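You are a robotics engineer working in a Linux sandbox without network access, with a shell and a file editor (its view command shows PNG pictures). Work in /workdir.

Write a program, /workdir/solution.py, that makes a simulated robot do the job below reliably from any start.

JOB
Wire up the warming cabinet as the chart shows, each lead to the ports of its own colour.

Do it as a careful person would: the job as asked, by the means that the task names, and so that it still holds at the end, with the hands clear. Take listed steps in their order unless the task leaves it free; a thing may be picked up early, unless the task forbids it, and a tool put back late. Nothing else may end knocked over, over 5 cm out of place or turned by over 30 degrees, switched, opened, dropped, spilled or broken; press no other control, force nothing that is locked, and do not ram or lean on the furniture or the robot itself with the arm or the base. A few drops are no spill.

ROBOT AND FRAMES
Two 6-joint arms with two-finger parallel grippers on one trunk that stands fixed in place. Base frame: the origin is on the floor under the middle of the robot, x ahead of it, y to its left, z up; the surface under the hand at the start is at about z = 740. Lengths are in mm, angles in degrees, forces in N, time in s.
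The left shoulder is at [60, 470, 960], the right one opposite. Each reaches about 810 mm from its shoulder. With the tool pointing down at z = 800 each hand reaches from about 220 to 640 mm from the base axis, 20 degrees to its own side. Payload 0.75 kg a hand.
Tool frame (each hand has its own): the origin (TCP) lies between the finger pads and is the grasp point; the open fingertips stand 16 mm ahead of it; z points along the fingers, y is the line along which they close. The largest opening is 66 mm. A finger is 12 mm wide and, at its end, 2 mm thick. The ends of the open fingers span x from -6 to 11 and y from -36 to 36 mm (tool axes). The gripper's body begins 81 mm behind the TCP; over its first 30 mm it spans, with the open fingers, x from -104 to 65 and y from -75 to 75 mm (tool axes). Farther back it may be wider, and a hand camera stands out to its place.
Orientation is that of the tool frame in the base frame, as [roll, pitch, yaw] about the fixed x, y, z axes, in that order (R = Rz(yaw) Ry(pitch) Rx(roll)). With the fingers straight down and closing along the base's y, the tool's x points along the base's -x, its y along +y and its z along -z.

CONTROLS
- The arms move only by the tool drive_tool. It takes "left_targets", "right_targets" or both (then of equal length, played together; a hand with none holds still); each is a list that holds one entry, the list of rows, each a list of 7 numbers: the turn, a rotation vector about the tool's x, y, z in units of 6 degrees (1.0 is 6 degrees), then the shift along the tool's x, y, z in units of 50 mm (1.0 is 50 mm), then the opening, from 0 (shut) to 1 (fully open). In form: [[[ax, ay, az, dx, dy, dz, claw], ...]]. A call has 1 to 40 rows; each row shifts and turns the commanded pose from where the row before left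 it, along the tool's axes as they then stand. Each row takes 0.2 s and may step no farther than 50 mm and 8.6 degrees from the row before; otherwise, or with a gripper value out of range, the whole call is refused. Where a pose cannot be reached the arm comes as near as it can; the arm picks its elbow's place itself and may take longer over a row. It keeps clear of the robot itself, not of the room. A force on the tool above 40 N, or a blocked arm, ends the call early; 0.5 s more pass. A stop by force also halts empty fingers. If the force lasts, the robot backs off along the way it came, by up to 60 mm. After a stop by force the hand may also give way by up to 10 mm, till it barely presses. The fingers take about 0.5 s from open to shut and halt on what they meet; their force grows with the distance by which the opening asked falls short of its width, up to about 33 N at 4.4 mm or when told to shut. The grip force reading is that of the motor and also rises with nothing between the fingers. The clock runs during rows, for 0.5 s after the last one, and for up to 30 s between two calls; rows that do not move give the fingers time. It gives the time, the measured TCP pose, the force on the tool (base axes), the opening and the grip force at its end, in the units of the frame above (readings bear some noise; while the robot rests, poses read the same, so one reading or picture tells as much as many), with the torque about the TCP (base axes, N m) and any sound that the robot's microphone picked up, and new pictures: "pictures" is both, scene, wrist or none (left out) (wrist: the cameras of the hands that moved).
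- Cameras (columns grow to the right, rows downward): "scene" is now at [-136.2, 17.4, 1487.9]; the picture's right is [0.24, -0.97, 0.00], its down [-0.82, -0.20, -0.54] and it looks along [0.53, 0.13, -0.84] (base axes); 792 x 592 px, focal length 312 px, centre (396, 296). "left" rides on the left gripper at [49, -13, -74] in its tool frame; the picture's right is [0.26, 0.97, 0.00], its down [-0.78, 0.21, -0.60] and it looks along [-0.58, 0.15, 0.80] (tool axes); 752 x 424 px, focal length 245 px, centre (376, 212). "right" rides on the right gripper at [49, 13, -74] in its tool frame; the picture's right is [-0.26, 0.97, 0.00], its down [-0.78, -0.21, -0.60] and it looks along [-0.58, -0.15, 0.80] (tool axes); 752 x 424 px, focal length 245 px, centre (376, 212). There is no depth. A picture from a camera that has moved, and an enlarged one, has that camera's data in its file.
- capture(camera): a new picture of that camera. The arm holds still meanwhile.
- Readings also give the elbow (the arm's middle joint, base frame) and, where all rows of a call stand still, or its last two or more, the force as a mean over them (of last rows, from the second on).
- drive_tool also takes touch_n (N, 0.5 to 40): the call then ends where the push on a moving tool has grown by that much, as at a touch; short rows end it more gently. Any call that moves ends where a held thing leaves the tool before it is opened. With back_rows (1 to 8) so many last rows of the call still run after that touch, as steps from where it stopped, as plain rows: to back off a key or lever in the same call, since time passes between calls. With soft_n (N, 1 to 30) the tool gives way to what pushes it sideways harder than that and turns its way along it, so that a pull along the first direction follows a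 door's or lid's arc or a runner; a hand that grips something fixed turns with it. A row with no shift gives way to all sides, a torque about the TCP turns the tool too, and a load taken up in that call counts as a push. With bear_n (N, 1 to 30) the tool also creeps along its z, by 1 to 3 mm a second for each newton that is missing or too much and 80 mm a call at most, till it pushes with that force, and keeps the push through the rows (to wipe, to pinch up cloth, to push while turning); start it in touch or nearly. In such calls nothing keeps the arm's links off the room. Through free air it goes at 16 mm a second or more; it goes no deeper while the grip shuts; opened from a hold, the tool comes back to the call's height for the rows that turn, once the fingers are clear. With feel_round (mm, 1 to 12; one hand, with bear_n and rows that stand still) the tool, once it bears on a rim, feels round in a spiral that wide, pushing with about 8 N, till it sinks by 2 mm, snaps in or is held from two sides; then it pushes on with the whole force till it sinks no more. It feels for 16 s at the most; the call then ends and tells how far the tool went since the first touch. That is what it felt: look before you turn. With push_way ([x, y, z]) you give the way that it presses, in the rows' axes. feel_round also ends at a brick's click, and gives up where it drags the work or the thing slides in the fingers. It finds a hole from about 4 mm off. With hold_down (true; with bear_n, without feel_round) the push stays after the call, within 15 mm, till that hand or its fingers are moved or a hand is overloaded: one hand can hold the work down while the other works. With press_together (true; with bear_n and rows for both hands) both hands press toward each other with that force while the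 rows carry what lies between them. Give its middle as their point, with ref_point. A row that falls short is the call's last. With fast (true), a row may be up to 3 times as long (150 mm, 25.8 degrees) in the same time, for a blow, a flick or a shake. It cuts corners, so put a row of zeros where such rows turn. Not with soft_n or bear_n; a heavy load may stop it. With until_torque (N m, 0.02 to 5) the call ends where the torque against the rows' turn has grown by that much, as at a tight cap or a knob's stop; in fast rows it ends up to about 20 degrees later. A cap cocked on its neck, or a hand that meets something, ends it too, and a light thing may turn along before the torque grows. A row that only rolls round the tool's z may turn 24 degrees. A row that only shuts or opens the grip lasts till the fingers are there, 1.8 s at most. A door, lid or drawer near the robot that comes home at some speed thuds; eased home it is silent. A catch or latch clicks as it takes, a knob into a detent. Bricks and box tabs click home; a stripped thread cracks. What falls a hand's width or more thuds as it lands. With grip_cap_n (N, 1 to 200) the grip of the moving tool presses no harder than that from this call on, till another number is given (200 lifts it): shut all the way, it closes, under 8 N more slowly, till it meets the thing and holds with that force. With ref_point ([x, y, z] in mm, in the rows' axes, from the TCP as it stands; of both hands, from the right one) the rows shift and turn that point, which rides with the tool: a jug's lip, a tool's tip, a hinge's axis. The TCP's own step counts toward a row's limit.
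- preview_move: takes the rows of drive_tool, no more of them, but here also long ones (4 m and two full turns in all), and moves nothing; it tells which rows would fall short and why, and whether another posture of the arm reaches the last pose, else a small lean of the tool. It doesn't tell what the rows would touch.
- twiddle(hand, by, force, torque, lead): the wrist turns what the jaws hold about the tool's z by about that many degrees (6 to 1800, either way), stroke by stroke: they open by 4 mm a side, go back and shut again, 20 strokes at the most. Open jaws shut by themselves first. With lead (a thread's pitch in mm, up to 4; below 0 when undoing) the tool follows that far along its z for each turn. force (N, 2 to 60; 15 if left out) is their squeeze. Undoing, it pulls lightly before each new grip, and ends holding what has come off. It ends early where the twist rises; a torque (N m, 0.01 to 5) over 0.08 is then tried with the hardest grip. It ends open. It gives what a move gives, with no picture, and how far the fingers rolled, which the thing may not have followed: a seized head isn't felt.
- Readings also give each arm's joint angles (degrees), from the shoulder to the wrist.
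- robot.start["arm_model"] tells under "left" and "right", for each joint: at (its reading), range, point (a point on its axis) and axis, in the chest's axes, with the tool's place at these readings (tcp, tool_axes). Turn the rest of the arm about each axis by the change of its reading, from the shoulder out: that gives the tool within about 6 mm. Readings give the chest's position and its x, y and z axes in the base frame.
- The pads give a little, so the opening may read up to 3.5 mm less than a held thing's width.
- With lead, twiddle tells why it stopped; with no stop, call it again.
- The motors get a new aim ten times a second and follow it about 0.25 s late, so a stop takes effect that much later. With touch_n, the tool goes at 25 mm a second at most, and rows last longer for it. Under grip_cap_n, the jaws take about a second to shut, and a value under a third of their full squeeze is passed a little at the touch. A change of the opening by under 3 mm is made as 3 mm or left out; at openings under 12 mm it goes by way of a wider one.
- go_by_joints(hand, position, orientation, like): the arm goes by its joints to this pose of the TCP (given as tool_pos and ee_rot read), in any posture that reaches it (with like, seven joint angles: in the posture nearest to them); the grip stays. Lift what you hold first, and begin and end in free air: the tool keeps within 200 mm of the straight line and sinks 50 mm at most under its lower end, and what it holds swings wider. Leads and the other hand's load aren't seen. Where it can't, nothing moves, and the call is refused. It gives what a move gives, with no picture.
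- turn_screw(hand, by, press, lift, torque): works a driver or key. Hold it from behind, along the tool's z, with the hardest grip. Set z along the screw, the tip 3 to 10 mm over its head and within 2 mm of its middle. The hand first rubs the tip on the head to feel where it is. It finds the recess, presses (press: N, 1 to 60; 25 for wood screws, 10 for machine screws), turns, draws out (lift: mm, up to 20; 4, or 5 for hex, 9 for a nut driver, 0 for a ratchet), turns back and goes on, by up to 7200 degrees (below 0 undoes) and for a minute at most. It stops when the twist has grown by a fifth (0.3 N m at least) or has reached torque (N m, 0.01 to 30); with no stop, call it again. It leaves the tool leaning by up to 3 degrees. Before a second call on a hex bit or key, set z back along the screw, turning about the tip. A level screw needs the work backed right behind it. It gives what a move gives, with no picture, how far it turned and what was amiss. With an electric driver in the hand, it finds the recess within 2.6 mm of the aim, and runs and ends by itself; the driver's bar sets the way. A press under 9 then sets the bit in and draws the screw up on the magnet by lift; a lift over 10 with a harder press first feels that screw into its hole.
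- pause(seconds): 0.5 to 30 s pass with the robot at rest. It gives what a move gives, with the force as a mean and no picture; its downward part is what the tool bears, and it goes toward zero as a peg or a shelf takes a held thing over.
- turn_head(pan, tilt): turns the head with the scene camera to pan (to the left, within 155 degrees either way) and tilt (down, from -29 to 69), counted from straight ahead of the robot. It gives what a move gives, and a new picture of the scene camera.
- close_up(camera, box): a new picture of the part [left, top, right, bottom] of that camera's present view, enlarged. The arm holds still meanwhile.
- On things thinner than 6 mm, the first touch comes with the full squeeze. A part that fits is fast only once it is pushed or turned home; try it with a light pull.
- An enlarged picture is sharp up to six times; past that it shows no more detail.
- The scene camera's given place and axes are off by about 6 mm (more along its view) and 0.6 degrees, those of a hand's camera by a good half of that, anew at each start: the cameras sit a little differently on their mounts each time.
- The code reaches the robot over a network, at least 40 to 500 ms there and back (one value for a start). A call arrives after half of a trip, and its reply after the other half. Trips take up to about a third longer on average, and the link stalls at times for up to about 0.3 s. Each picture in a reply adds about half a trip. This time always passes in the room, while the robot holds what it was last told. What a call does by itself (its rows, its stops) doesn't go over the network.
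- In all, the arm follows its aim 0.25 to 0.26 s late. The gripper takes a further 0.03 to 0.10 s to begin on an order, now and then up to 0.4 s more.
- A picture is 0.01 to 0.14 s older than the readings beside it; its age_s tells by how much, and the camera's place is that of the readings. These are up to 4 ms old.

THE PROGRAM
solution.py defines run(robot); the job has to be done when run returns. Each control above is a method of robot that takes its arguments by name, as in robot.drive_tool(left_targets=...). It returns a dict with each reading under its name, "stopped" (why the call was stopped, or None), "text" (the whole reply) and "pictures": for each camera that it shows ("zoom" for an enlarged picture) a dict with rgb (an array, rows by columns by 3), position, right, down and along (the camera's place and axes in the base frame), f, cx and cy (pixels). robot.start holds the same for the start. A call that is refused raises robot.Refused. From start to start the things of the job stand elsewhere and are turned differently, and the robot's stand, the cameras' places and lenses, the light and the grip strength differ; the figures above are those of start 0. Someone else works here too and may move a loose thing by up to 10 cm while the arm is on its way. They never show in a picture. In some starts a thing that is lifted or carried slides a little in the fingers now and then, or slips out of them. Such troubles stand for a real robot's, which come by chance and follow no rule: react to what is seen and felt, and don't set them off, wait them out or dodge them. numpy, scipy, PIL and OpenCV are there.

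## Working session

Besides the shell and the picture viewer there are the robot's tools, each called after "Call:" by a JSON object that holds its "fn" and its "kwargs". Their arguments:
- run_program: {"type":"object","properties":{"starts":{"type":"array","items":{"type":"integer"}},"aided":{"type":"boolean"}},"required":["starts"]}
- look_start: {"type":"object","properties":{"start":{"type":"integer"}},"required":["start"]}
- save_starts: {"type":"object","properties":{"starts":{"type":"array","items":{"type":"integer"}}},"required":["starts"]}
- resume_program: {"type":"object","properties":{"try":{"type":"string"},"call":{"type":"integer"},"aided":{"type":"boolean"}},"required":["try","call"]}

Start 0 reads:
t: 0.0
left_tool_pos: [336.6, 291.4, 1076.2]
left_ee_rot: [179.6, -0.5, 179.9]
left_wrist_force: [0.5, -0.1, 0.7]
left_wrist_torque: [-0.01, 0.0, -0.02]
left_finger_gap: 65.9
left_finger_force: 0.1
left_joint angles: [32.9, -5.3, 0.0, 93.0, 0.0, 92.9, 32.7]
left_elbow: [87.0, 452.8, 1264.0]
right_tool_pos: [349.3, -58.0, 997.6]
right_ee_rot: [-179.2, -0.5, -179.9]
right_wrist_force: [1.6, 0.1, -0.2]
right_wrist_torque: [0.01, 0.02, -0.02]
right_finger_gap: 65.9
right_finger_force: 0.0
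right_joint angles: [55.0, 31.4, 0.0, 56.3, 0.0, 93.3, 54.8]
right_elbow: [179.0, -299.9, 1185.0]
chest position: [0.0, 0.1, 960.0]
chest axes: [[1.0, -0.0002, 0.0], [0.0002, 1.0, 0.0], [0.0, 0.0, 1.0]]
head pan, tilt: [13.8, 57.2]
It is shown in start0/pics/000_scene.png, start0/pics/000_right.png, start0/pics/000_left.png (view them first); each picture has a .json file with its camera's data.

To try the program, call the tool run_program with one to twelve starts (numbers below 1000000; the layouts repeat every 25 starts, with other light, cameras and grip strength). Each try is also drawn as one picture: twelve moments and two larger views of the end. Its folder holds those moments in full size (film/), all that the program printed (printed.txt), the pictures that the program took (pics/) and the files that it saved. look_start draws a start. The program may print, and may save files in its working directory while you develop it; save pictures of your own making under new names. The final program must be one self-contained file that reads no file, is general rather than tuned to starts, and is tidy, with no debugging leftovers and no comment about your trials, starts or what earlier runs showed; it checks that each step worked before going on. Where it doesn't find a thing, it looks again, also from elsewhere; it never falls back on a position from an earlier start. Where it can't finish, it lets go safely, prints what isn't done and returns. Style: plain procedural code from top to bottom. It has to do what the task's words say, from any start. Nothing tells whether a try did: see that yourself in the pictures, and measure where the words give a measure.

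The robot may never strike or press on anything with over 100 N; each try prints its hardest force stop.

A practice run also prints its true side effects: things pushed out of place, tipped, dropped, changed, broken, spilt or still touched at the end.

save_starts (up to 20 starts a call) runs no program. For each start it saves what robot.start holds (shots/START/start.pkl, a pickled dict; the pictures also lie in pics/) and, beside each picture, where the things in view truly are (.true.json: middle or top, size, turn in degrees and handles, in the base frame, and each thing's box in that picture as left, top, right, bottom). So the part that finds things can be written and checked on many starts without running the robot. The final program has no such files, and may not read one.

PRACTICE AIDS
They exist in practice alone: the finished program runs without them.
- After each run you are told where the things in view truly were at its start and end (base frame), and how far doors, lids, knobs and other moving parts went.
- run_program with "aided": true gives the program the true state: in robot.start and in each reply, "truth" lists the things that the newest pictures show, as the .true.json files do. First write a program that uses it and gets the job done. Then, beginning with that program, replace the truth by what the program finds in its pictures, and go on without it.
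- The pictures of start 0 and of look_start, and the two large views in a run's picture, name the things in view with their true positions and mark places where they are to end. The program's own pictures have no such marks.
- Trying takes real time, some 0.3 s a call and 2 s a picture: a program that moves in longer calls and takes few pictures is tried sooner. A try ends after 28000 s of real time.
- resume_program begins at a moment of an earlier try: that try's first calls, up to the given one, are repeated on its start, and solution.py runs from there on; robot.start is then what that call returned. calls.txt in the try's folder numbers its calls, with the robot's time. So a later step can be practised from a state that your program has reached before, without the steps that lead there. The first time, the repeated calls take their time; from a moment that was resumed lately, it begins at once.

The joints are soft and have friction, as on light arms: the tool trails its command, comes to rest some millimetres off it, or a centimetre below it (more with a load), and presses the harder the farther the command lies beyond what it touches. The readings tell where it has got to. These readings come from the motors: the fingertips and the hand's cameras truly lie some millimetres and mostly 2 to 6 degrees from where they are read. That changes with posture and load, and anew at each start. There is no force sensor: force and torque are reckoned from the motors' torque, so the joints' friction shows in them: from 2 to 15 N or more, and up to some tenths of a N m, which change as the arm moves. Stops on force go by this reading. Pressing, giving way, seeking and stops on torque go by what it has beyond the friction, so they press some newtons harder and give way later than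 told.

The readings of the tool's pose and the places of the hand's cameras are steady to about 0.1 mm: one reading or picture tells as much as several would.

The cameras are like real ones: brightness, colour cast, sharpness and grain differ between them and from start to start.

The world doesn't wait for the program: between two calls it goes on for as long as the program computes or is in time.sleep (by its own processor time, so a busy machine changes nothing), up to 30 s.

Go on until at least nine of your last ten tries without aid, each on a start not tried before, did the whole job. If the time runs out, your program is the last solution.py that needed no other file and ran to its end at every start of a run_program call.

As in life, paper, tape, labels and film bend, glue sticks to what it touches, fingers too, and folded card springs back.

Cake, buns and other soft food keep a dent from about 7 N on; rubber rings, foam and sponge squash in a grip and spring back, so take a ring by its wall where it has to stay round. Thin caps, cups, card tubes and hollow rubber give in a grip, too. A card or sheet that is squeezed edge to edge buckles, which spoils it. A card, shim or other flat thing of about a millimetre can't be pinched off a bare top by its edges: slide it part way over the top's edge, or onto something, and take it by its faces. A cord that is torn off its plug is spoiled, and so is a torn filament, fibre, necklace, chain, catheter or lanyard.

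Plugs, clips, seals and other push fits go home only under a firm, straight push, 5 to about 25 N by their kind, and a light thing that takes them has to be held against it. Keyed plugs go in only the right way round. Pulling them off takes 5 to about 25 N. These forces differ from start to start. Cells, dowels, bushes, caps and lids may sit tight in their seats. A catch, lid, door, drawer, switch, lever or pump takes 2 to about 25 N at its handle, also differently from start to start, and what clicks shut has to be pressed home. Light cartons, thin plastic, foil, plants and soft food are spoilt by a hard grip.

```bash
cd /workdir; ls -laR . | head -50; cat start0/pics/*.json; nproc; free -g; python3 -V
```

```text
.:
total 16
drwxr-xr-x  4 agent agent 4096 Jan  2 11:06 .
drwxr-xr-x 22 root  root  4096 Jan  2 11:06 ..
drwxr-xr-x  2 agent agent 4096 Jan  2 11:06 pics
drwxr-xr-x  3 agent agent 4096 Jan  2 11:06 start0

./pics:
total 8
drwxr-xr-x 2 agent agent 4096 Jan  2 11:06 .
drwxr-xr-x 4 agent agent 4096 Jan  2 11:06 ..

./start0:
total 12
drwxr-xr-x 3 agent agent 4096 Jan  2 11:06 .
drwxr-xr-x 4 agent agent 4096 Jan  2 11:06 ..
drwxr-xr-x 2 agent agent 4096 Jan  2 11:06 pics

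./start0/pics:
total 1352
drwxr-xr-x 2 agent agent   4096 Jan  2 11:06 .
drwxr-xr-x 3 agent agent   4096 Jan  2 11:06 ..
-rw-r--r-- 1 agent agent    194 Jan  1  1970 000_left.json
-rw-r--r-- 1 agent agent 447472 Jan  1  1970 000_left.png
-rw-r--r-- 1 agent agent    197 Jan  1  1970 000_right.json
-rw-r--r-- 1 agent agent 381029 Jan  1  1970 000_right.png
-rw-r--r-- 1 agent agent    195 Jan  1  1970 000_scene.json
-rw-r--r-- 1 agent agent 526782 Jan  1  1970 000_scene.png
{"position": [288.9, 277.4, 1150.2], "right": [-0.254, 0.9672, 0.0079], "down": [0.7816, 0.2004, 0.5906], "along": [0.5696, 0.1562, -0.8069], "f": 245.4, "cx": 376.0, "cy": 212.0, "age_s": 0.02}{"position": [301.3, -44.6, 1070.5], "right": [0.2552, 0.9667, -0.016], "down": [0.7814, -0.1964, 0.5923], "along": [0.5695, -0.1637, -0.8056], "f": 245.4, "cx": 376.0, "cy": 212.0, "age_s": 0.023}{"position": [-136.2, 17.4, 1487.9], "right": [0.2383, -0.9712, 0.0], "down": [-0.8166, -0.2004, -0.5413], "along": [0.5257, 0.129, -0.8408], "f": 311.7, "cx": 396.0, "cy": 296.0, "age_s": 0.039}2
               total        used        free      shared  buff/cache   available
Mem:               3           0           3           0           0           3
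Swap:              0           0           0
Python 3.13.15
```

View /workdir/start0/pics/000_scene.png

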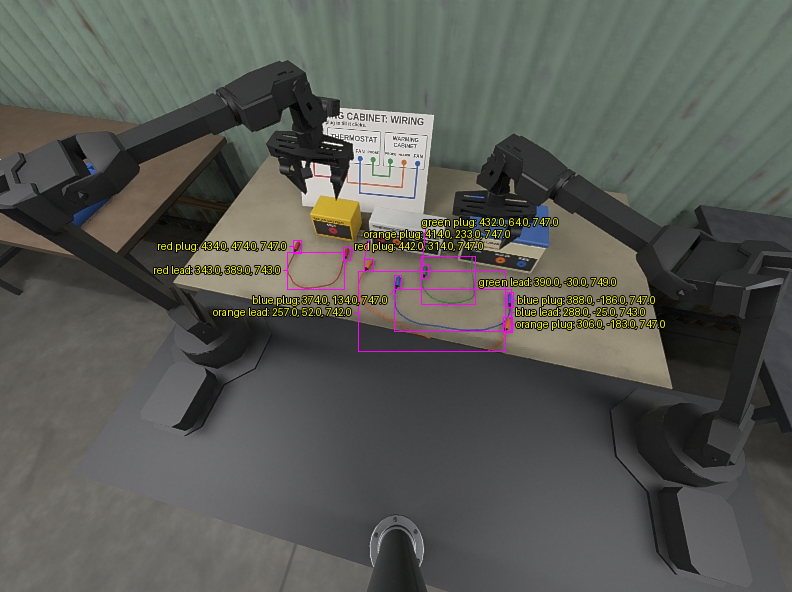

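View /workdir/start0/pics/000_right.png

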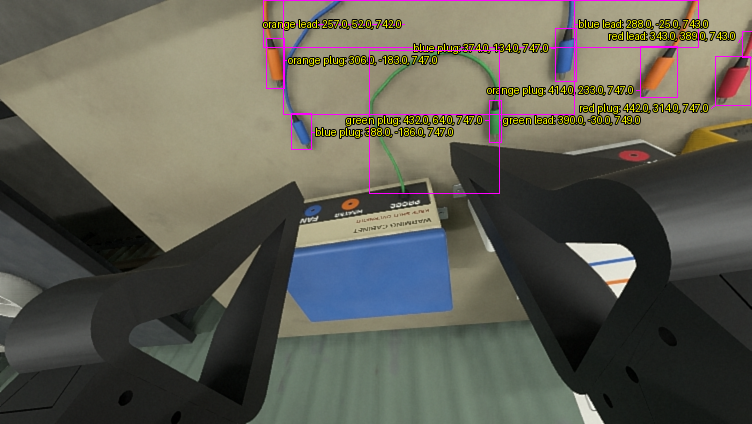

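View /workdir/start0/pics/000_left.png

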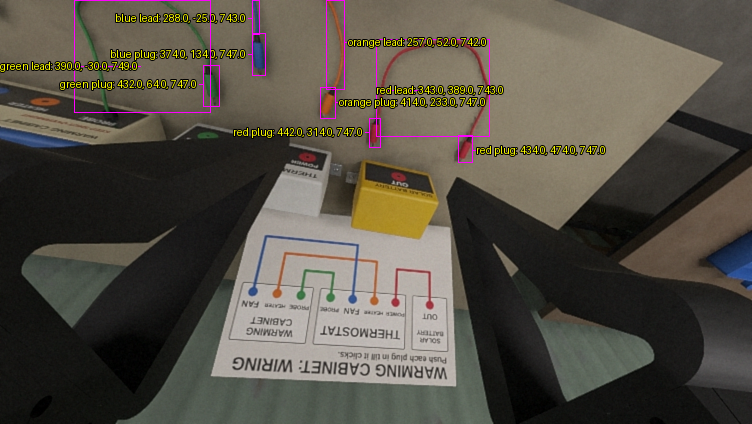

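Call:
{"fn": "save_starts", "kwargs": {"starts": [0,1,2,3,4,5,6,7,8,9,10,11]}}

```text
shots/0: start.pkl, pics/000_scene.true.json, pics/000_right.true.json, pics/000_left.true.json
shots/1: start.pkl, pics/000_scene.true.json, pics/000_right.true.json, pics/000_left.true.json
shots/2: start.pkl, pics/000_scene.true.json, pics/000_right.true.json, pics/000_left.true.json
shots/3: start.pkl, pics/000_scene.true.json, pics/000_right.true.json, pics/000_left.true.json
shots/4: start.pkl, pics/000_scene.true.json, pics/000_right.true.json, pics/000_left.true.json
shots/5: start.pkl, pics/000_scene.true.json, pics/000_right.true.json, pics/000_left.true.json
shots/6: start.pkl, pics/000_scene.true.json, pics/000_right.true.json, pics/000_left.true.json
shots/7: start.pkl, pics/000_scene.true.json, pics/000_right.true.json, pics/000_left.true.json
shots/8: start.pkl, pics/000_scene.true.json, pics/000_right.true.json, pics/000_left.true.json
shots/9: start.pkl, pics/000_scene.true.json, pics/000_right.true.json, pics/000_left.true.json
shots/10: start.pkl, pics/000_scene.true.json, pics/000_right.true.json, pics/000_left.true.json
shots/11: start.pkl, pics/000_scene.true.json, pics/000_right.true.json, pics/000_left.true.json
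```

```bash
cd /workdir; ls shots/0 shots/0/pics; cat shots/0/pics/000_scene.true.json; echo; python3 -c "
import pickle
s=pickle.load(open('shots/0/start.pkl','rb'))
for k,v in s.items():
    if k=='pictures':
        for c,p in v.items(): print(c,{a:(b if a!='rgb' else b.shape) for a,b in p.items()})
    else: print(k,':',v)
"
```

```text
shots/0:
pics
start.pkl

shots/0/pics:
000_left.json
000_left.png
000_left.true.json
000_right.json
000_right.png
000_right.true.json
000_scene.json
000_scene.png
000_scene.true.json
{"time_s": 0.0, "things": [{"name": "red lead", "centre": [343.0, 389.0, 743.0], "corners": [[419.0, 313.0, 747.0], [411.0, 473.0, 747.0], [310.0, 437.0, 742.0], [326.0, 322.0, 742.0]], "top_z": 747.0, "box": [287, 252, 344, 289]}, {"name": "red plug", "centre": [434.0, 474.0, 747.0], "size": [14.0, 14.0, 50.0], "yaw": -87.0, "tilt": 90, "foot_top_z": [740.0, 754.0], "box": [293, 240, 301, 253]}, {"name": "red plug", "centre": [442.0, 314.0, 747.0], "size": [14.0, 14.0, 50.0], "yaw": -87.0, "tilt": 90, "foot_top_z": [740.0, 754.0], "box": [343, 247, 350, 260]}, {"name": "orange lead", "centre": [257.0, 52.0, 742.0], "corners": [[392.0, 239.0, 747.0], [306.0, 229.0, 742.0], [212.0, -128.0, 741.0], [284.0, -178.0, 747.0]], "top_z": 747.0, "box": [358, 271, 505, 351]}, {"name": "orange plug", "centre": [414.0, 233.0, 747.0], "size": [14.0, 14.0, 50.0], "yaw": -105.0, "tilt": 90, "foot_top_z": [740.0, 754.0], "box": [364, 259, 373, 271]}, {"name": "orange plug", "centre": [306.0, -183.0, 747.0], "size": [14.0, 14.0, 50.0], "yaw": -105.0, "tilt": 90, "foot_top_z": [740.0, 754.0], "box": [503, 317, 512, 332]}, {"name": "blue lead", "centre": [288.0, -25.0, 743.0], "corners": [[365.0, -187.0, 747.0], [351.0, 133.0, 747.0], [280.0, 110.0, 742.0], [311.0, -173.0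, 742.0]], "top_z": 747.0, "box": [394, 289, 511, 331]}, {"name": "blue plug", "centre": [374.0, 134.0, 747.0], "size": [14.0, 14.0, 50.0], "yaw": -88.0, "tilt": 90, "foot_top_z": [740.0, 754.0], "box": [394, 275, 401, 289]}, {"name": "blue plug", "centre": [388.0, -186.0, 747.0], "size": [14.0, 14.0, 50.0], "yaw": -88.0, "tilt": 90, "foot_top_z": [740.0, 754.0], "box": [507, 292, 513, 307]}, {"name": "green lead", "centre": [390.0, -30.0, 749.0], "corners": [[494.0, -65.0, 780.0], [402.0, 65.0, 746.0], [341.0, 13.0, 742.0], [382.0, -87.0, 742.0]], "top_z": 782.0, "box": [421, 256, 475, 304]}, {"name": "green plug", "centre": [432.0, 64.0, 747.0], "size": [14.0, 14.0, 54.0], "yaw": -87.0, "tilt": 90, "foot_top_z": [740.0, 754.0], "box": [422, 264, 428, 278]}]}
stopped : None
text : t: 0.0
left_tool_pos: [336.6, 291.4, 1076.2]
left_ee_rot: [179.6, -0.5, 179.9]
left_wrist_force: [0.5, -0.1, 0.7]
left_wrist_torque: [-0.01, 0.0, -0.02]
left_finger_gap: 65.9
left_finger_force: 0.1
left_joint angles: [32.9, -5.3, 0.0, 93.0, 0.0, 92.9, 32.7]
left_elbow: [87.0, 452.8, 1264.0]
right_tool_pos: [349.3, -58.0, 997.6]
right_ee_rot: [-179.2, -0.5, -179.9]
right_wrist_force: [1.6, 0.1, -0.2]
right_wrist_torque: [0.01, 0.02, -0.02]
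right_finger_gap: 65.9
right_finger_force: 0.0
right_joint angles: [55.0, 31.4, 0.0, 56.3, 0.0, 93.3, 54.8]
right_elbow: [179.0, -299.9, 1185.0]
chest position: [0.0, 0.1, 960.0]
chest axes: [[1.0, -0.0002, 0.0], [0.0002, 1.0, 0.0], [0.0, 0.0, 1.0]]
head pan, tilt: [13.8, 57.2]
t : 0.0
left_tool_pos : [336.6, 291.4, 1076.2]
left_ee_rot : [179.6, -0.5, 179.9]
left_wrist_force : [0.5, -0.1, 0.7]
left_wrist_torque : [-0.01, 0.0, -0.02]
left_finger_gap : 65.9
left_finger_force : 0.1
left_joint angles : [32.9, -5.3, 0.0, 93.0, 0.0, 92.9, 32.7]
left_elbow : [87.0, 452.8, 1264.0]
right_tool_pos : [349.3, -58.0, 997.6]
right_ee_rot : [-179.2, -0.5, -179.9]
right_wrist_force : [1.6, 0.1, -0.2]
right_wrist_torque : [0.01, 0.02, -0.02]
right_finger_gap : 65.9
right_finger_force : 0.0
right_joint angles : [55.0, 31.4, 0.0, 56.3, 0.0, 93.3, 54.8]
right_elbow : [179.0, -299.9, 1185.0]
chest position : [0.0, 0.1, 960.0]
chest axes : [[1.0, -0.0002, 0.0], [0.0002, 1.0, 0.0], [0.0, 0.0, 1.0]]
head pan, tilt : [13.8, 57.2]
scene {'position': array([-136.2,   17.4, 1487.9]), 'right': array([ 0.2383, -0.9712,  0.    ]), 'down': array([-0.8166, -0.2004, -0.5413]), 'along': array([ 0.5257,  0.129 , -0.8408]), 'f': 311.7, 'cx': 396.0, 'cy': 296.0, 'age_s': 0.039, 'rgb': (592, 792, 3)}
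right {'position': array([ 301.3,  -44.6, 1070.5]), 'right': array([ 0.2552,  0.9667, -0.016 ]), 'down': array([ 0.7814, -0.1964,  0.5923]), 'along': array([ 0.5695, -0.1637, -0.8056]), 'f': 245.4, 'cx': 376.0, 'cy': 212.0, 'age_s': 0.023, 'rgb': (424, 752, 3)}
left {'position': array([ 288.9,  277.4, 1150.2]), 'right': array([-0.254 ,  0.9672,  0.0079]), 'down': array([0.7816, 0.2004, 0.5906]), 'along': array([ 0.5696,  0.1562, -0.8069]), 'f': 245.4, 'cx': 376.0, 'cy': 212.0, 'age_s': 0.02, 'rgb': (424, 752, 3)}
arm_model : {'left': {'at': [32.86, -5.28, 0.0, 92.99, 0.0, 92.95, 32.7], 'range': [[-175.0, 175.0], [-104.0, 70.0], [0.0, 0.0], [2.0, 178.0], [-175.0, 175.0], [-105.0, 126.0], [-175.0, 175.0]], 'point': [[60.0, 470.0, -48.0], [60.0, 470.0, 0.0], [60.0, 470.0, 0.0], [86.6, 452.8, 304.2], [254.5, 344.4, 312.2], [338.4, 290.1, 316.2], [337.4, 290.8, 211.5]], 'axis': [[0.0, 0.0, -1.0], [0.5426, 0.84, 0.0], [0.0, 0.0, 0.0], [0.5426, 0.84, 0.0], [-0.8393, 0.5422, -0.0399], [0.5426, 0.84, 0.0], [0.0097, -0.0062, 0.9999]], 'slides': [False, False, False, False, False, False, False], 'tcp': [336.6, 291.4, 116.5], 'tool_axes': [[-1.0, 0.002, 0.0089], [0.0021, 1.0, 0.0062], [-0.0089, 0.0062, -0.9999]]}, 'right': {'at': [54.96, 31.4, 0.0, 56.27, 0.01, 93.31, 54.85], 'range': [[-175.0, 175.0], [-104.0, 70.0], [0.0, 0.0], [2.0, 178.0], [-175.0, 175.0], [-105.0, 126.0], [-175.0, 175.0]], 'point': [[60.0, -470.0, -48.1], [60.0, -470.0, 0.0], [60.0, -470.0, 0.0], [178.9, -300.4, 225.0], [293.6, -136.8, 233.2], [351.0, -55.0, 237.2], [350.0, -56.4, 132.5]], 'axis': [[0.0, 0.0, 1.0], [-0.8188, 0.5741, 0.0], [0.0, 0.0, 0.0], [-0.8188, 0.5741, 0.0], [0.5736, 0.8181, 0.0406], [-0.8188, 0.5741, 0.0003], [-0.01, -0.0138, -0.9999]], 'slides': [False, False, False, False, False, False,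 False], 'tcp': [349.1, -57.7, 37.5], 'tool_axes': [[-1.0, -0.0012, 0.0092], [-0.0013, 0.9999, -0.0138], [-0.0092, -0.0138, -0.9999]]}}
```

Call:
{"fn": "save_starts", "kwargs": {"starts": [12,13,14,15,16,17,18,19,20,21,22,23,24]}}

```text
shots/12: start.pkl, pics/000_scene.true.json, pics/000_right.true.json, pics/000_left.true.json
shots/13: start.pkl, pics/000_scene.true.json, pics/000_right.true.json, pics/000_left.true.json
shots/14: start.pkl, pics/000_scene.true.json, pics/000_right.true.json, pics/000_left.true.json
shots/15: start.pkl, pics/000_scene.true.json, pics/000_right.true.json, pics/000_left.true.json
shots/16: start.pkl, pics/000_scene.true.json, pics/000_right.true.json, pics/000_left.true.json
shots/17: start.pkl, pics/000_scene.true.json, pics/000_right.true.json, pics/000_left.true.json
shots/18: start.pkl, pics/000_scene.true.json, pics/000_right.true.json, pics/000_left.true.json
shots/19: start.pkl, pics/000_scene.true.json, pics/000_right.true.json, pics/000_left.true.json
shots/20: start.pkl, pics/000_scene.true.json, pics/000_right.true.json, pics/000_left.true.json
shots/21: start.pkl, pics/000_scene.true.json, pics/000_right.true.json, pics/000_left.true.json
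shots/22: start.pkl, pics/000_scene.true.json, pics/000_right.true.json, pics/000_left.true.json
shots/23: start.pkl, pics/000_scene.true.json, pics/000_right.true.json, pics/000_left.true.json
shots/24: start.pkl, pics/000_scene.true.json, pics/000_right.true.json, pics/000_left.true.json
```

```bash
cd /workdir; mkdir -p dev; cat > dev/mont.py <<'E'
import pickle,numpy as np,cv2
ims=[]
for s in range(25):
    st=pickle.load(open(f'shots/{s}/start.pkl','rb'))
    im=st['pictures']['scene']['rgb'][60:400,140:700][:,:,::-1].copy()
    cv2.putText(im,str(s),(5,25),0,0.9,(0,255,255),2)
    ims.append(im)
    print(s,st['head pan, tilt'],st['pictures']['scene']['position'],st['pictures']['scene']['f'],st['left_tool_pos'],st['right_tool_pos'],st['chest position'])
for k in range(3):
    g=ims[k*9:k*9+9]
    while len(g)<9:g.append(np.zeros_like(ims[0]))
    cv2.imwrite(f'dev/m{k}.png',np.vstack([np.hstack(g[i*3:i*3+3]) for i in range(3)]))
E
python3 dev/mont.py
```

```text
0 [13.8, 57.2] [-136.2   17.4 1487.9] 311.7 [336.6, 291.4, 1076.2] [349.3, -58.0, 997.6] [0.0, 0.1, 960.0]
1 [11.3, 57.9] [-136.3   14.1 1487.1] 373.3 [313.5, 278.0, 1119.4] [340.4, -96.4, 1032.4] [0.1, 0.1, 960.1]
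2 [9.4, 52.5] [-129.8   12.8 1494.2] 298.0 [311.0, 170.3, 1063.4] [331.8, -123.9, 1046.4] [-0.0, 0.1, 960.0]
3 [0.2, 50.2] [-1.2650e+02  3.0000e-01  1.4974e+03] 329.6 [296.7, 193.7, 1128.6] [335.0, -113.1, 998.8] [-0.1, 0.1, 959.9]
4 [13.0, 56.8] [-135.4   16.5 1488.6] 355.5 [322.7, 145.9, 1050.2] [326.1, -138.4, 1032.6] [0.0, -0.1, 960.0]
5 [-3.1, 57.1] [-134.1   -4.  1488.1] 348.4 [301.1, 187.6, 1085.5] [347.8, -63.3, 1021.2] [-0.0, 0.0, 960.1]
6 [-5.9, 56.6] [-133.8   -7.6 1488.7] 402.6 [336.0, 111.1, 999.2] [357.6, -218.0, 1050.6] [-0.0, -0.1, 960.0]
7 [7.9, 45.8] [-123.1   11.6 1503.7] 384.8 [352.7, 225.4, 1060.1] [284.0, -59.2, 1059.3] [-0.0, -0.0, 960.0]
8 [-5.4, 56.8] [-133.9   -6.9 1488.4] 379.8 [359.8, 213.8, 1033.4] [335.3, -113.1, 998.8] [-0.0, -0.1, 960.1]
9 [1.3, 56.0] [-132.7    1.6 1489.6] 370.7 [316.3, 274.6, 1101.2] [349.7, -52.5, 998.6] [0.1, -0.1, 960.1]
10 [-2.0, 62.3] [-140.4   -2.3 1481.8] 322.3 [392.2, 219.6, 999.8] [328.5, -131.8, 999.8] [-0.0, 0.1, 960.1]
11 [-7.5, 46.7] [-123.8  -10.9 1502.4] 384.4 [328.8, 133.2, 1036.9] [281.3, -70.5, 1056.3] [0.1, -0.0, 959.9]
12 [-17.1, 54.5] [-134.4  -22.3 1491.4] 357.2 [331.9, 123.6, 999.4] [310.4, -170.7, 1109.8] [-0.0, 0.0, 960.3]
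13 [-13.1, 47.5] [-125.9  -18.9 1501.2] 362.0 [326.7, 136.3, 1061.5] [325.8, -138.6, 1043.4] [0.0, 0.2, 960.0]
14 [-7.1, 55.4] [-132.6   -9.2 1490.3] 308.9 [278.8, 78.7, 1060.7] [357.9, -216.8, 1050.7] [-0.0, -0.0, 959.8]
15 [6.0, 47.3] [-124.1    8.7 1501.5] 335.2 [293.4, 199.7, 1102.7] [351.0, -43.7, 998.4] [0.0, -0.0, 960.0]
16 [11.6, 47.7] [-125.8   16.7 1500.8] 403.2 [322.8, 324.3, 1057.9] [348.0, -66.4, 1029.3] [0.1, 0.1, 959.9]
17 [3.2, 59.7] [-137.1    3.9 1484.8] 339.0 [348.0, 65.8, 998.7] [354.3, -222.5, 1070.5] [0.0, 0.1, 959.9]
18 [-8.5, 62.8] [-141.6   -9.7 1481.2] 300.9 [301.9, 185.6, 1099.4] [323.5, -143.9, 999.1] [-0.2, 0.1, 960.0]
19 [-14.3, 62.1] [-142.1  -16.5 1482. ] 369.6 [344.3, 82.2, 999.0] [296.9, -193.4, 1115.6] [0.1, 0.0, 960.1]
20 [-4.7, 56.0] [-132.9   -6.1 1489.6] 315.6 [327.1, 136.2, 1032.1] [332.2, -122.0, 998.6] [0.0, -0.1, 959.7]
21 [9.7, 52.5] [-129.9   13.2 1494.3] 408.3 [319.7, 152.6, 1023.5] [339.4, -98.2, 1025.2] [-0.0, 0.1, 960.0]
22 [-8.1, 52.3] [-129.4  -11.  1494.4] 400.0 [356.8, 219.0, 1057.3] [339.9, -95.1, 998.7] [-0.0, 0.1, 959.9]
23 [-5.8, 56.8] [-134.    -7.4 1488.4] 372.0 [342.6, 90.4, 998.2] [353.8, -222.8, 1061.1] [-0.0, -0.2, 960.0]
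24 [-15.8, 64.5] [-145.5  -17.3 1479.3] 300.7 [278.6, 80.8, 1070.2] [370.8, -194.4, 1031.3] [0.1, -0.0, 960.0]
```

View /workdir/dev/m0.png

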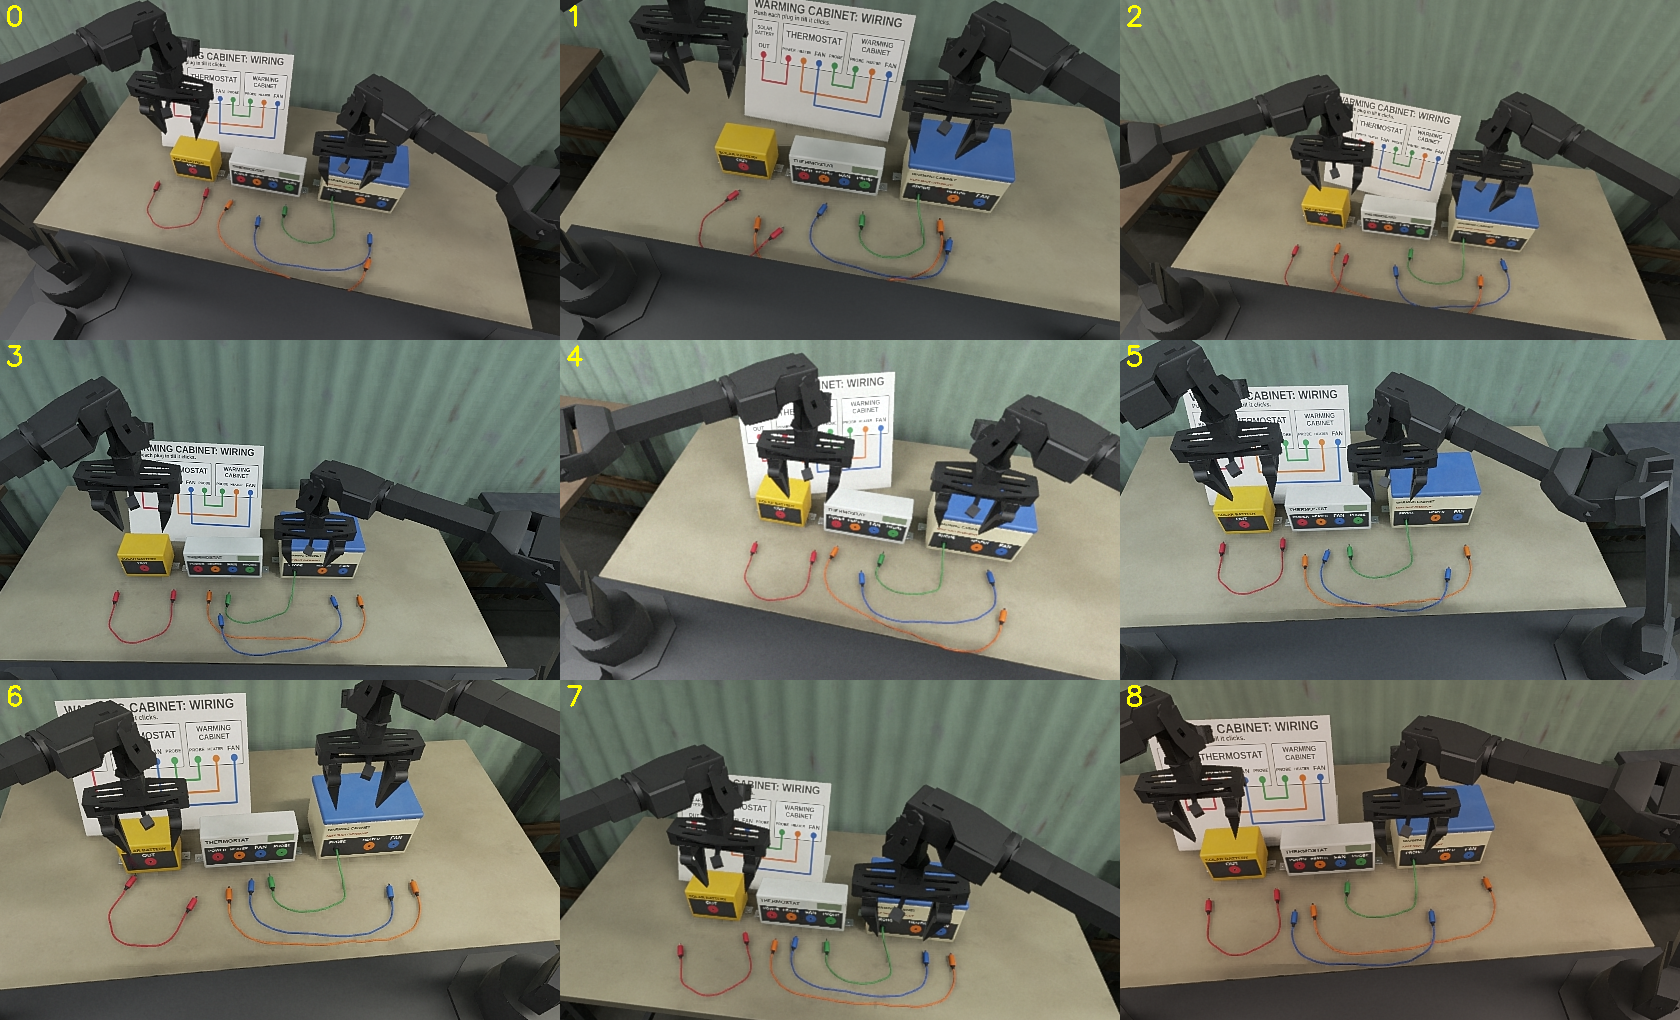

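View /workdir/dev/m1.png

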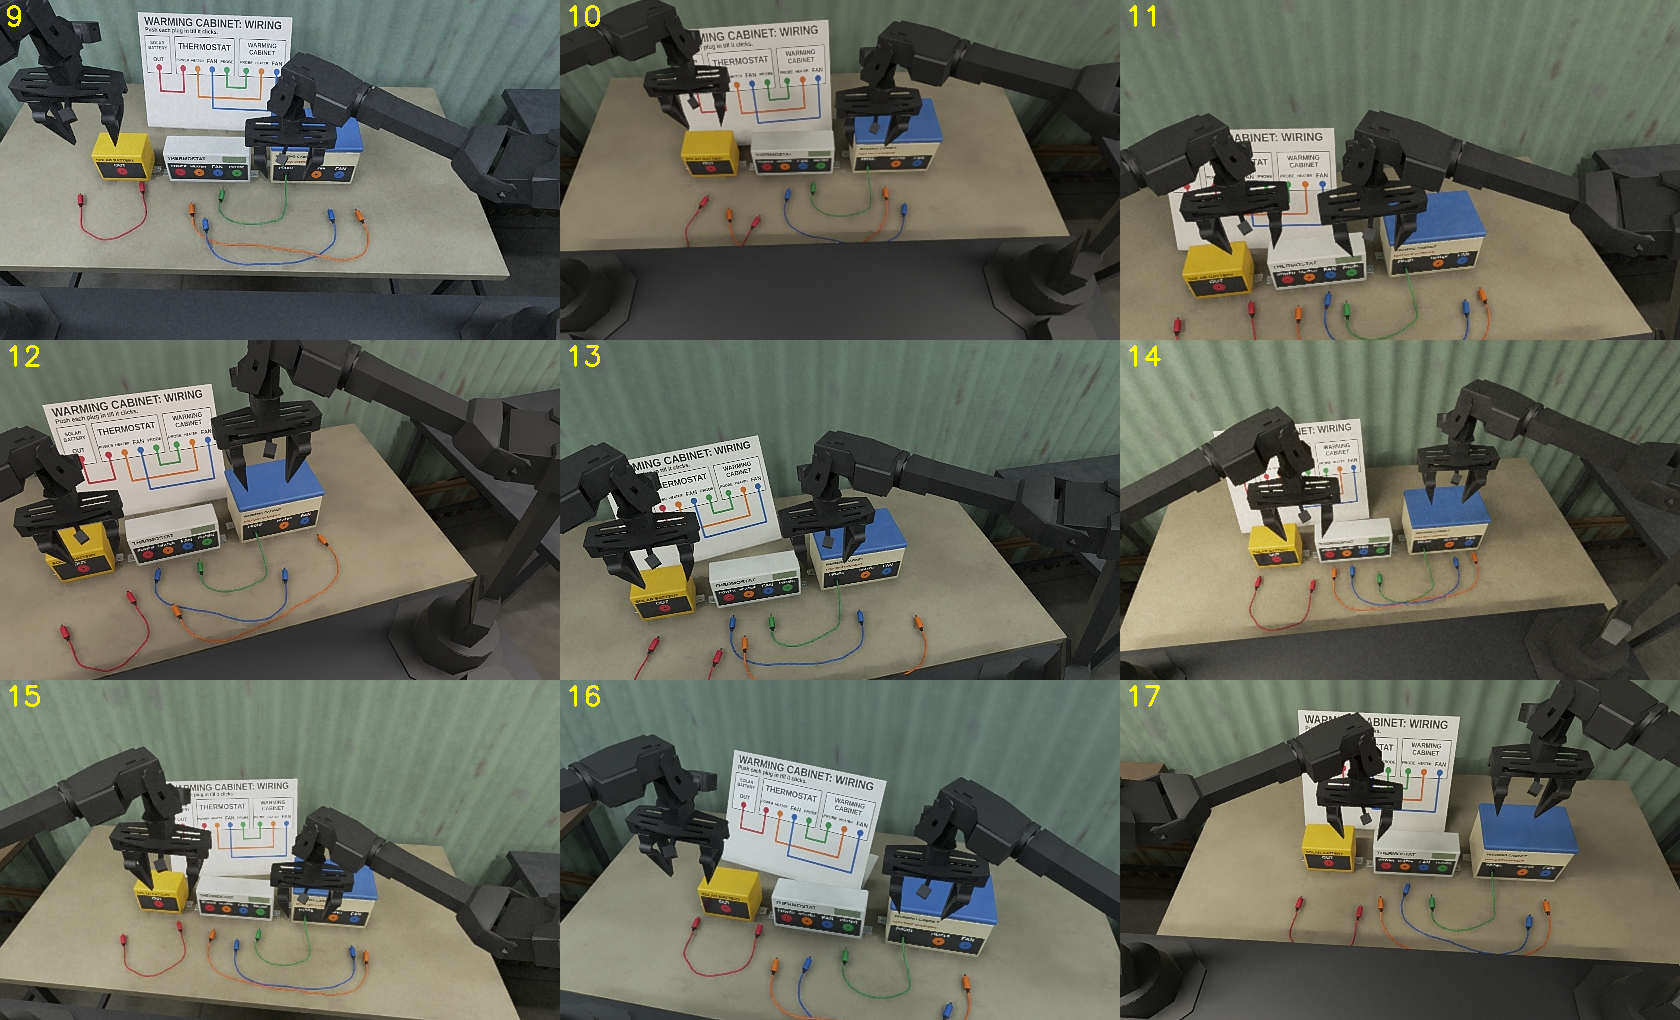

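View /workdir/dev/m2.png

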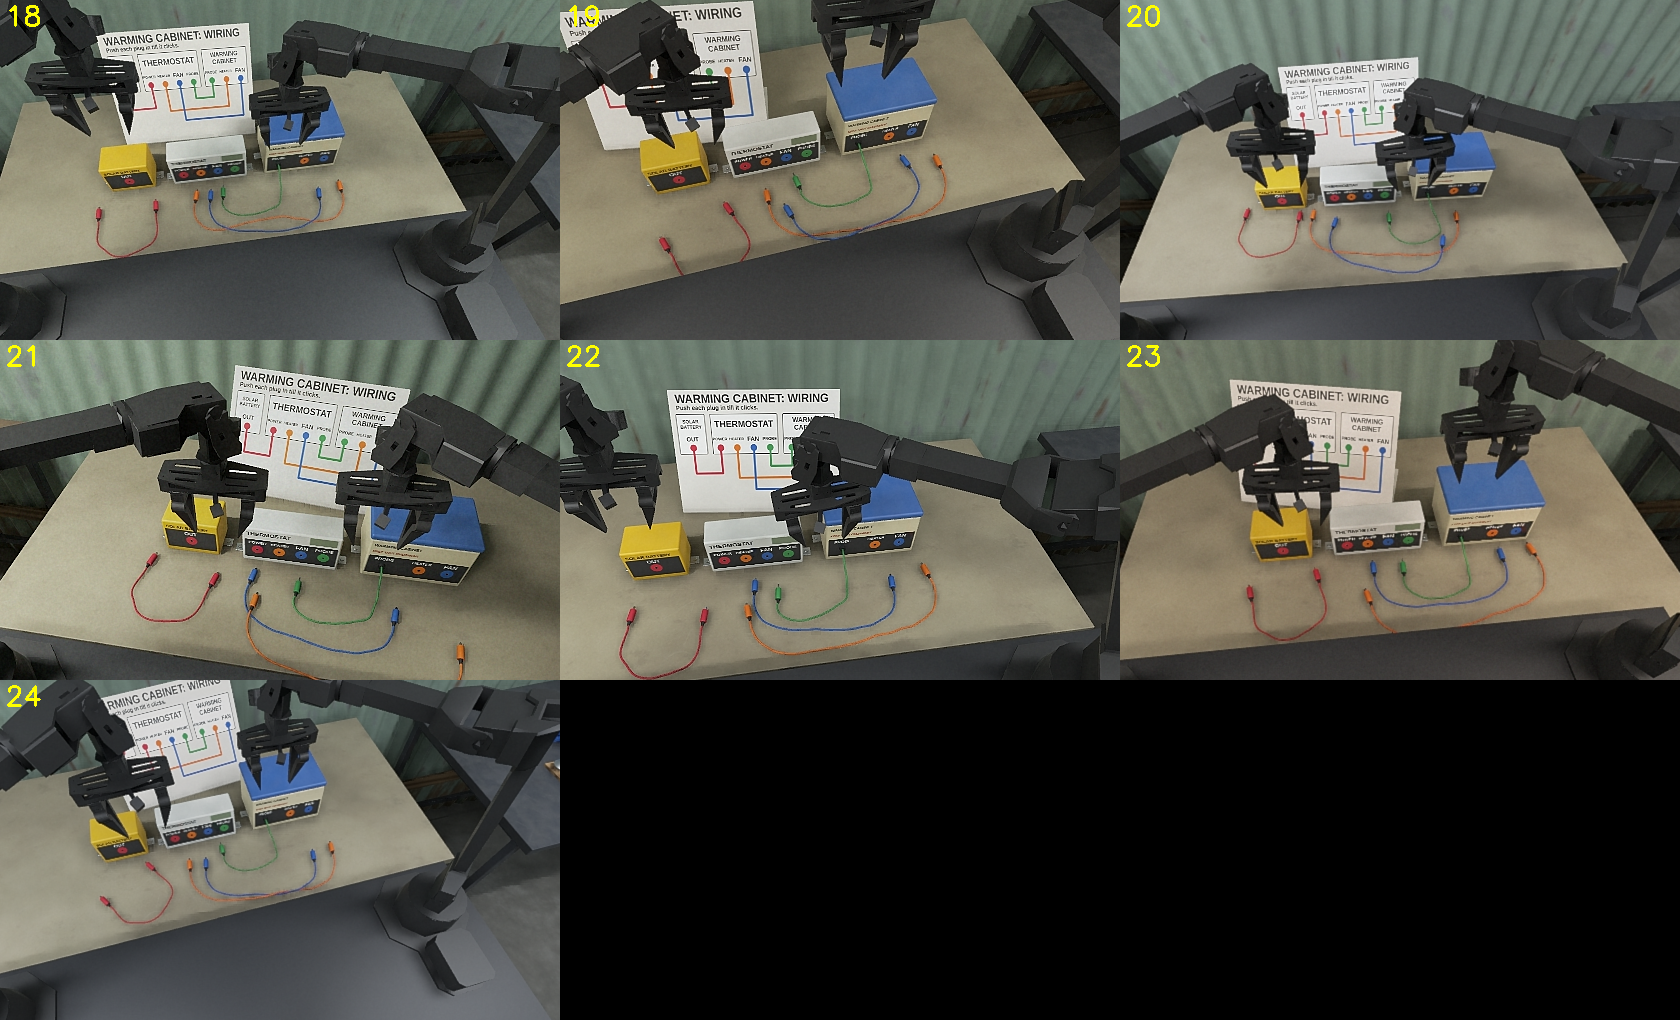

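```bash
cd /workdir; cat > dev/tr.py <<'E'
import json
for s in range(25):
    seen={}
    names=set()
    for c in ['scene','left','right']:
        for t in json.load(open(f'shots/{s}/pics/000_{c}.true.json'))['things']:
            names.add(t['name'])
            if 'plug' in t['name']: seen[(t['name'],tuple(t['centre']))]=t
    print(s,' | '.join(f"{k[0][0]} {int(k[1][0])},{int(k[1][1])},{int(k[1][2])} {t['yaw']:.0f}" for k,t in seen.items()), [n for n in names if 'plug' not in n and 'lead' not in n])
E
python3 dev/tr.py
```

```text
0 r 434,474,747 -87 | r 442,314,747 -87 | o 414,233,747 -105 | o 306,-183,747 -105 | b 374,134,747 -88 | b 388,-186,747 -88 | g 432,64,747 -87 []
1 r 375,332,747 -123 | r 289,198,747 -122 | o 306,248,747 -82 | o 381,-177,747 -84 | b 375,106,747 -109 | b 332,-196,747 -98 | g 364,7,747 -87 []
2 r 334,333,747 -91 | r 328,175,747 -92 | o 362,209,747 -96 | o 320,-219,747 -94 | b 312,23,747 -77 | b 387,-289,747 -77 | g 384,-14,747 -94 []
3 r 414,390,747 -87 | r 422,230,747 -87 | o 420,129,747 -89 | o 411,-297,747 -86 | b 341,89,747 -77 | b 408,-224,747 -77 | g 413,75,747 -93 []
4 r 392,316,747 -88 | r 398,156,747 -88 | o 425,106,747 -103 | o 328,-313,747 -103 | b 360,22,747 -77 | b 433,-290,747 -77 | g 431,-17,747 -97 []
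5 r 440,380,747 -87 | r 449,220,747 -87 | o 389,157,747 -86 | o 401,-271,747 -89 | b 404,102,747 -105 | b 332,-209,747 -105 | g 416,40,747 -85 []
6 r 465,222,747 -119 | r 389,81,747 -119 | o 407,-4,747 -93 | o 386,-434,747 -93 | b 426,-56,747 -98 | b 379,-373,747 -98 | g 434,-104,747 -87 ['wiring chart']
7 r 426,420,747 -68 | r 487,272,747 -68 | o 471,196,747 -88 | o 483,-234,747 -88 | b 487,148,747 -91 | b 483,-173,747 -91 | g 487,67,747 -82 []
8 r 415,332,747 -83 | r 434,173,747 -83 | o 379,85,747 -84 | o 426,-343,747 -84 | b 364,130,747 -94 | b 339,-189,747 -94 | g 443,3,747 -96 ['wiring chart']
9 r 470,473,747 -73 | r 517,320,747 -73 | o 446,178,747 -78 | o 434,-251,747 -73 | b 398,137,747 -79 | b 434,-180,747 -82 | g 497,104,747 -94 []
10 r 357,288,747 -115 | r 288,143,747 -116 | o 313,215,747 -81 | o 369,-213,747 -93 | b 373,59,747 -101 | b 314,-255,747 -103 | g 395,-12,747 -95 ['wiring chart']
11 r 374,359,747 -82 | r 398,201,747 -82 | o 369,95,747 -91 | o 360,-335,747 -91 | b 398,28,747 -102 | b 332,-286,747 -102 | g 366,-15,747 -92 ['wiring chart']
12 r 349,275,747 -71 | r 400,123,747 -71 | o 333,26,747 -75 | o 442,-390,747 -75 | b 450,54,747 -106 | b 360,-253,747 -106 | g 446,-54,747 -94 []
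13 r 416,251,747 -114 | r 350,105,747 -114 | o 371,41,747 -94 | o 338,-387,747 -94 | b 438,65,747 -99 | b 387,-251,747 -99 | g 420,-31,747 -93 []
14 r 391,278,747 -100 | r 363,120,747 -100 | o 399,57,747 -94 | o 411,-372,747 -92 | b 401,4,747 -94 | b 399,-311,747 -94 | g 367,-73,747 -93 []
15 r 425,443,747 -66 | r 492,297,747 -65 | o 470,196,747 -94 | o 439,-233,747 -94 | b 441,121,747 -88 | b 451,-199,747 -88 | g 487,64,747 -94 []
16 r 459,441,747 -86 | r 469,281,747 -86 | o 374,214,747 -86 | o 414,-213,747 -84 | b 393,143,747 -97 | b 335,-171,747 -109 | g 436,61,747 -86 []
17 r 332,236,747 -96 | r 315,77,747 -96 | o 343,23,747 -84 | o 359,-406,747 -90 | b 395,-43,747 -105 | b 311,-352,747 -105 | g 356,-110,747 -89 ['wiring chart']
18 r 368,364,747 -89 | r 371,204,747 -89 | o 388,88,747 -102 | o 360,-339,747 -93 | b 384,46,747 -98 | b 344,-270,747 -98 | g 391,8,747 -96 []
19 r 303,224,747 -69 | r 359,74,747 -69 | o 370,-20,747 -91 | o 364,-450,747 -91 | b 317,-59,747 -76 | b 384,-372,747 -78 | g 394,-97,747 -83 ['wiring chart']
20 r 481,332,747 -98 | r 459,173,747 -98 | o 461,132,747 -99 | o 421,-293,747 -96 | b 427,68,747 -107 | b 339,-236,747 -106 | g 434,-93,747 -91 []
21 r 449,357,747 -102 | r 416,201,747 -102 | o 375,101,747 -97 | o 322,-324,747 -97 | b 443,116,747 -100 | b 387,-199,747 -100 | g 430,13,747 -95 []
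22 r 392,324,747 -98 | r 368,165,747 -98 | o 367,69,747 -82 | o 425,-357,747 -82 | b 435,51,747 -96 | b 401,-267,747 -96 | g 407,-1,747 -96 []
23 r 354,250,747 -78 | r 388,94,747 -78 | o 314,-23,747 -77 | o 409,-443,747 -77 | b 394,-43,747 -89 | b 401,-363,747 -89 | g 389,-116,747 -93 ['wiring chart']
24 r 358,292,747 -59 | r 441,155,747 -59 | o 414,42,747 -95 | o 358,-384,747 -100 | b 405,-5,747 -101 | b 345,-321,747 -102 | g 445,-63,747 -90 []
```

Call:
{"fn": "look_start", "kwargs": {"start": 6}}

```text
t: 0.0
left_tool_pos: [336.0, 111.1, 999.2]
left_ee_rot: [179.4, -0.5, 179.9]
left_wrist_force: [0.7, -0.6, 0.9]
left_wrist_torque: [0.0, 0.02, 0.0]
left_finger_gap: 65.9
left_finger_force: 0.0
left_joint angles: [52.4, 19.6, 0.0, 74.9, 0.1, 86.3, 52.3]
left_elbow: [155.8, 346.0, 1222.9]
right_tool_pos: [357.6, -218.0, 1050.6]
right_ee_rot: [-179.4, -0.5, 180.0]
right_wrist_force: [0.0, -0.1, 0.5]
right_wrist_torque: [-0.06, 0.05, 0.01]
right_finger_gap: 65.9
right_finger_force: 0.0
right_joint angles: [40.3, 6.4, 0.0, 83.8, -0.1, 90.6, 40.3]
right_elbow: [130.2, -410.0, 1252.1]
chest position: [-0.0, -0.1, 960.0]
chest axes: [[1.0, -0.0002, 0.0], [0.0002, 1.0, 0.0], [0.0, 0.0, 1.0]]
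head pan, tilt: [-5.9, 56.6]
pictures: runs/003_start6/pics/000_scene.png, runs/003_start6/pics/000_right.png, runs/003_start6/pics/000_left.png
```

View /workdir/runs/003_start6/pics/000_scene.png

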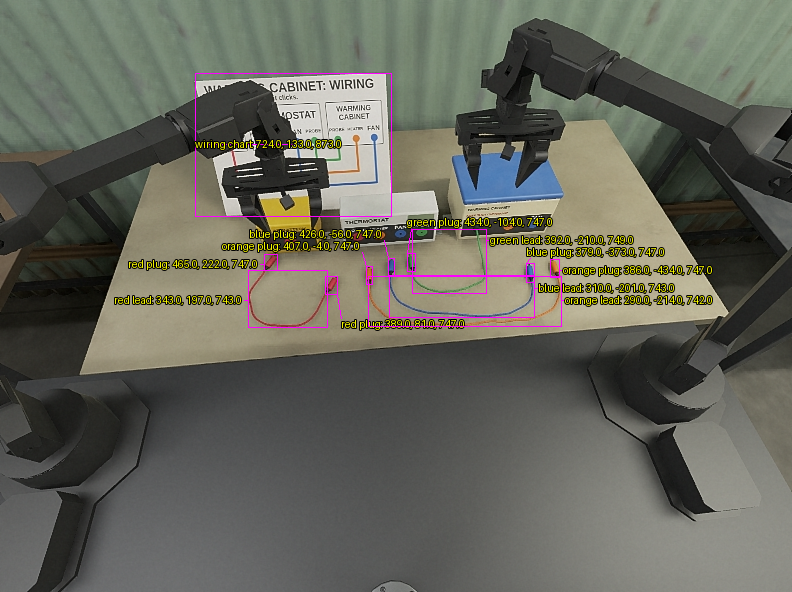

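```bash
cd /workdir; python3 -c "
import json
for c in ['scene','left','right']:
  for t in json.load(open(f'shots/6/pics/000_{c}.true.json'))['things']:
    if 'chart' in t['name']: print(t)
"; python3 -c "
import cv2,numpy as np
a=[cv2.imread(f'shots/{s}/pics/000_{c}.png') for s,c in [(6,'left'),(6,'right'),(21,'left'),(21,'right')]]
cv2.imwrite('dev/a.png',np.vstack([np.hstack(a[:2]),np.hstack(a[2:])]))"
```

```text
{'name': 'wiring chart', 'centre': [724.0, 133.0, 873.0], 'size': [420.0, 193.0, 265.0], 'yaw': -90.0, 'tilt': 0, 'foot_top_z': [740.0, 1005.0], 'box': [195, 73, 391, 216]}
{'name': 'wiring chart', 'centre': [724.0, 133.0, 873.0], 'size': [420.0, 193.0, 265.0], 'yaw': -90.0, 'tilt': 0, 'foot_top_z': [740.0, 1005.0], 'box': [110, 252, 431, 424]}
{'name': 'wiring chart', 'centre': [724.0, 133.0, 873.0], 'size': [420.0, 193.0, 265.0], 'yaw': -90.0, 'tilt': 0, 'foot_top_z': [740.0, 1005.0], 'box': [495, 230, 732, 424]}
```

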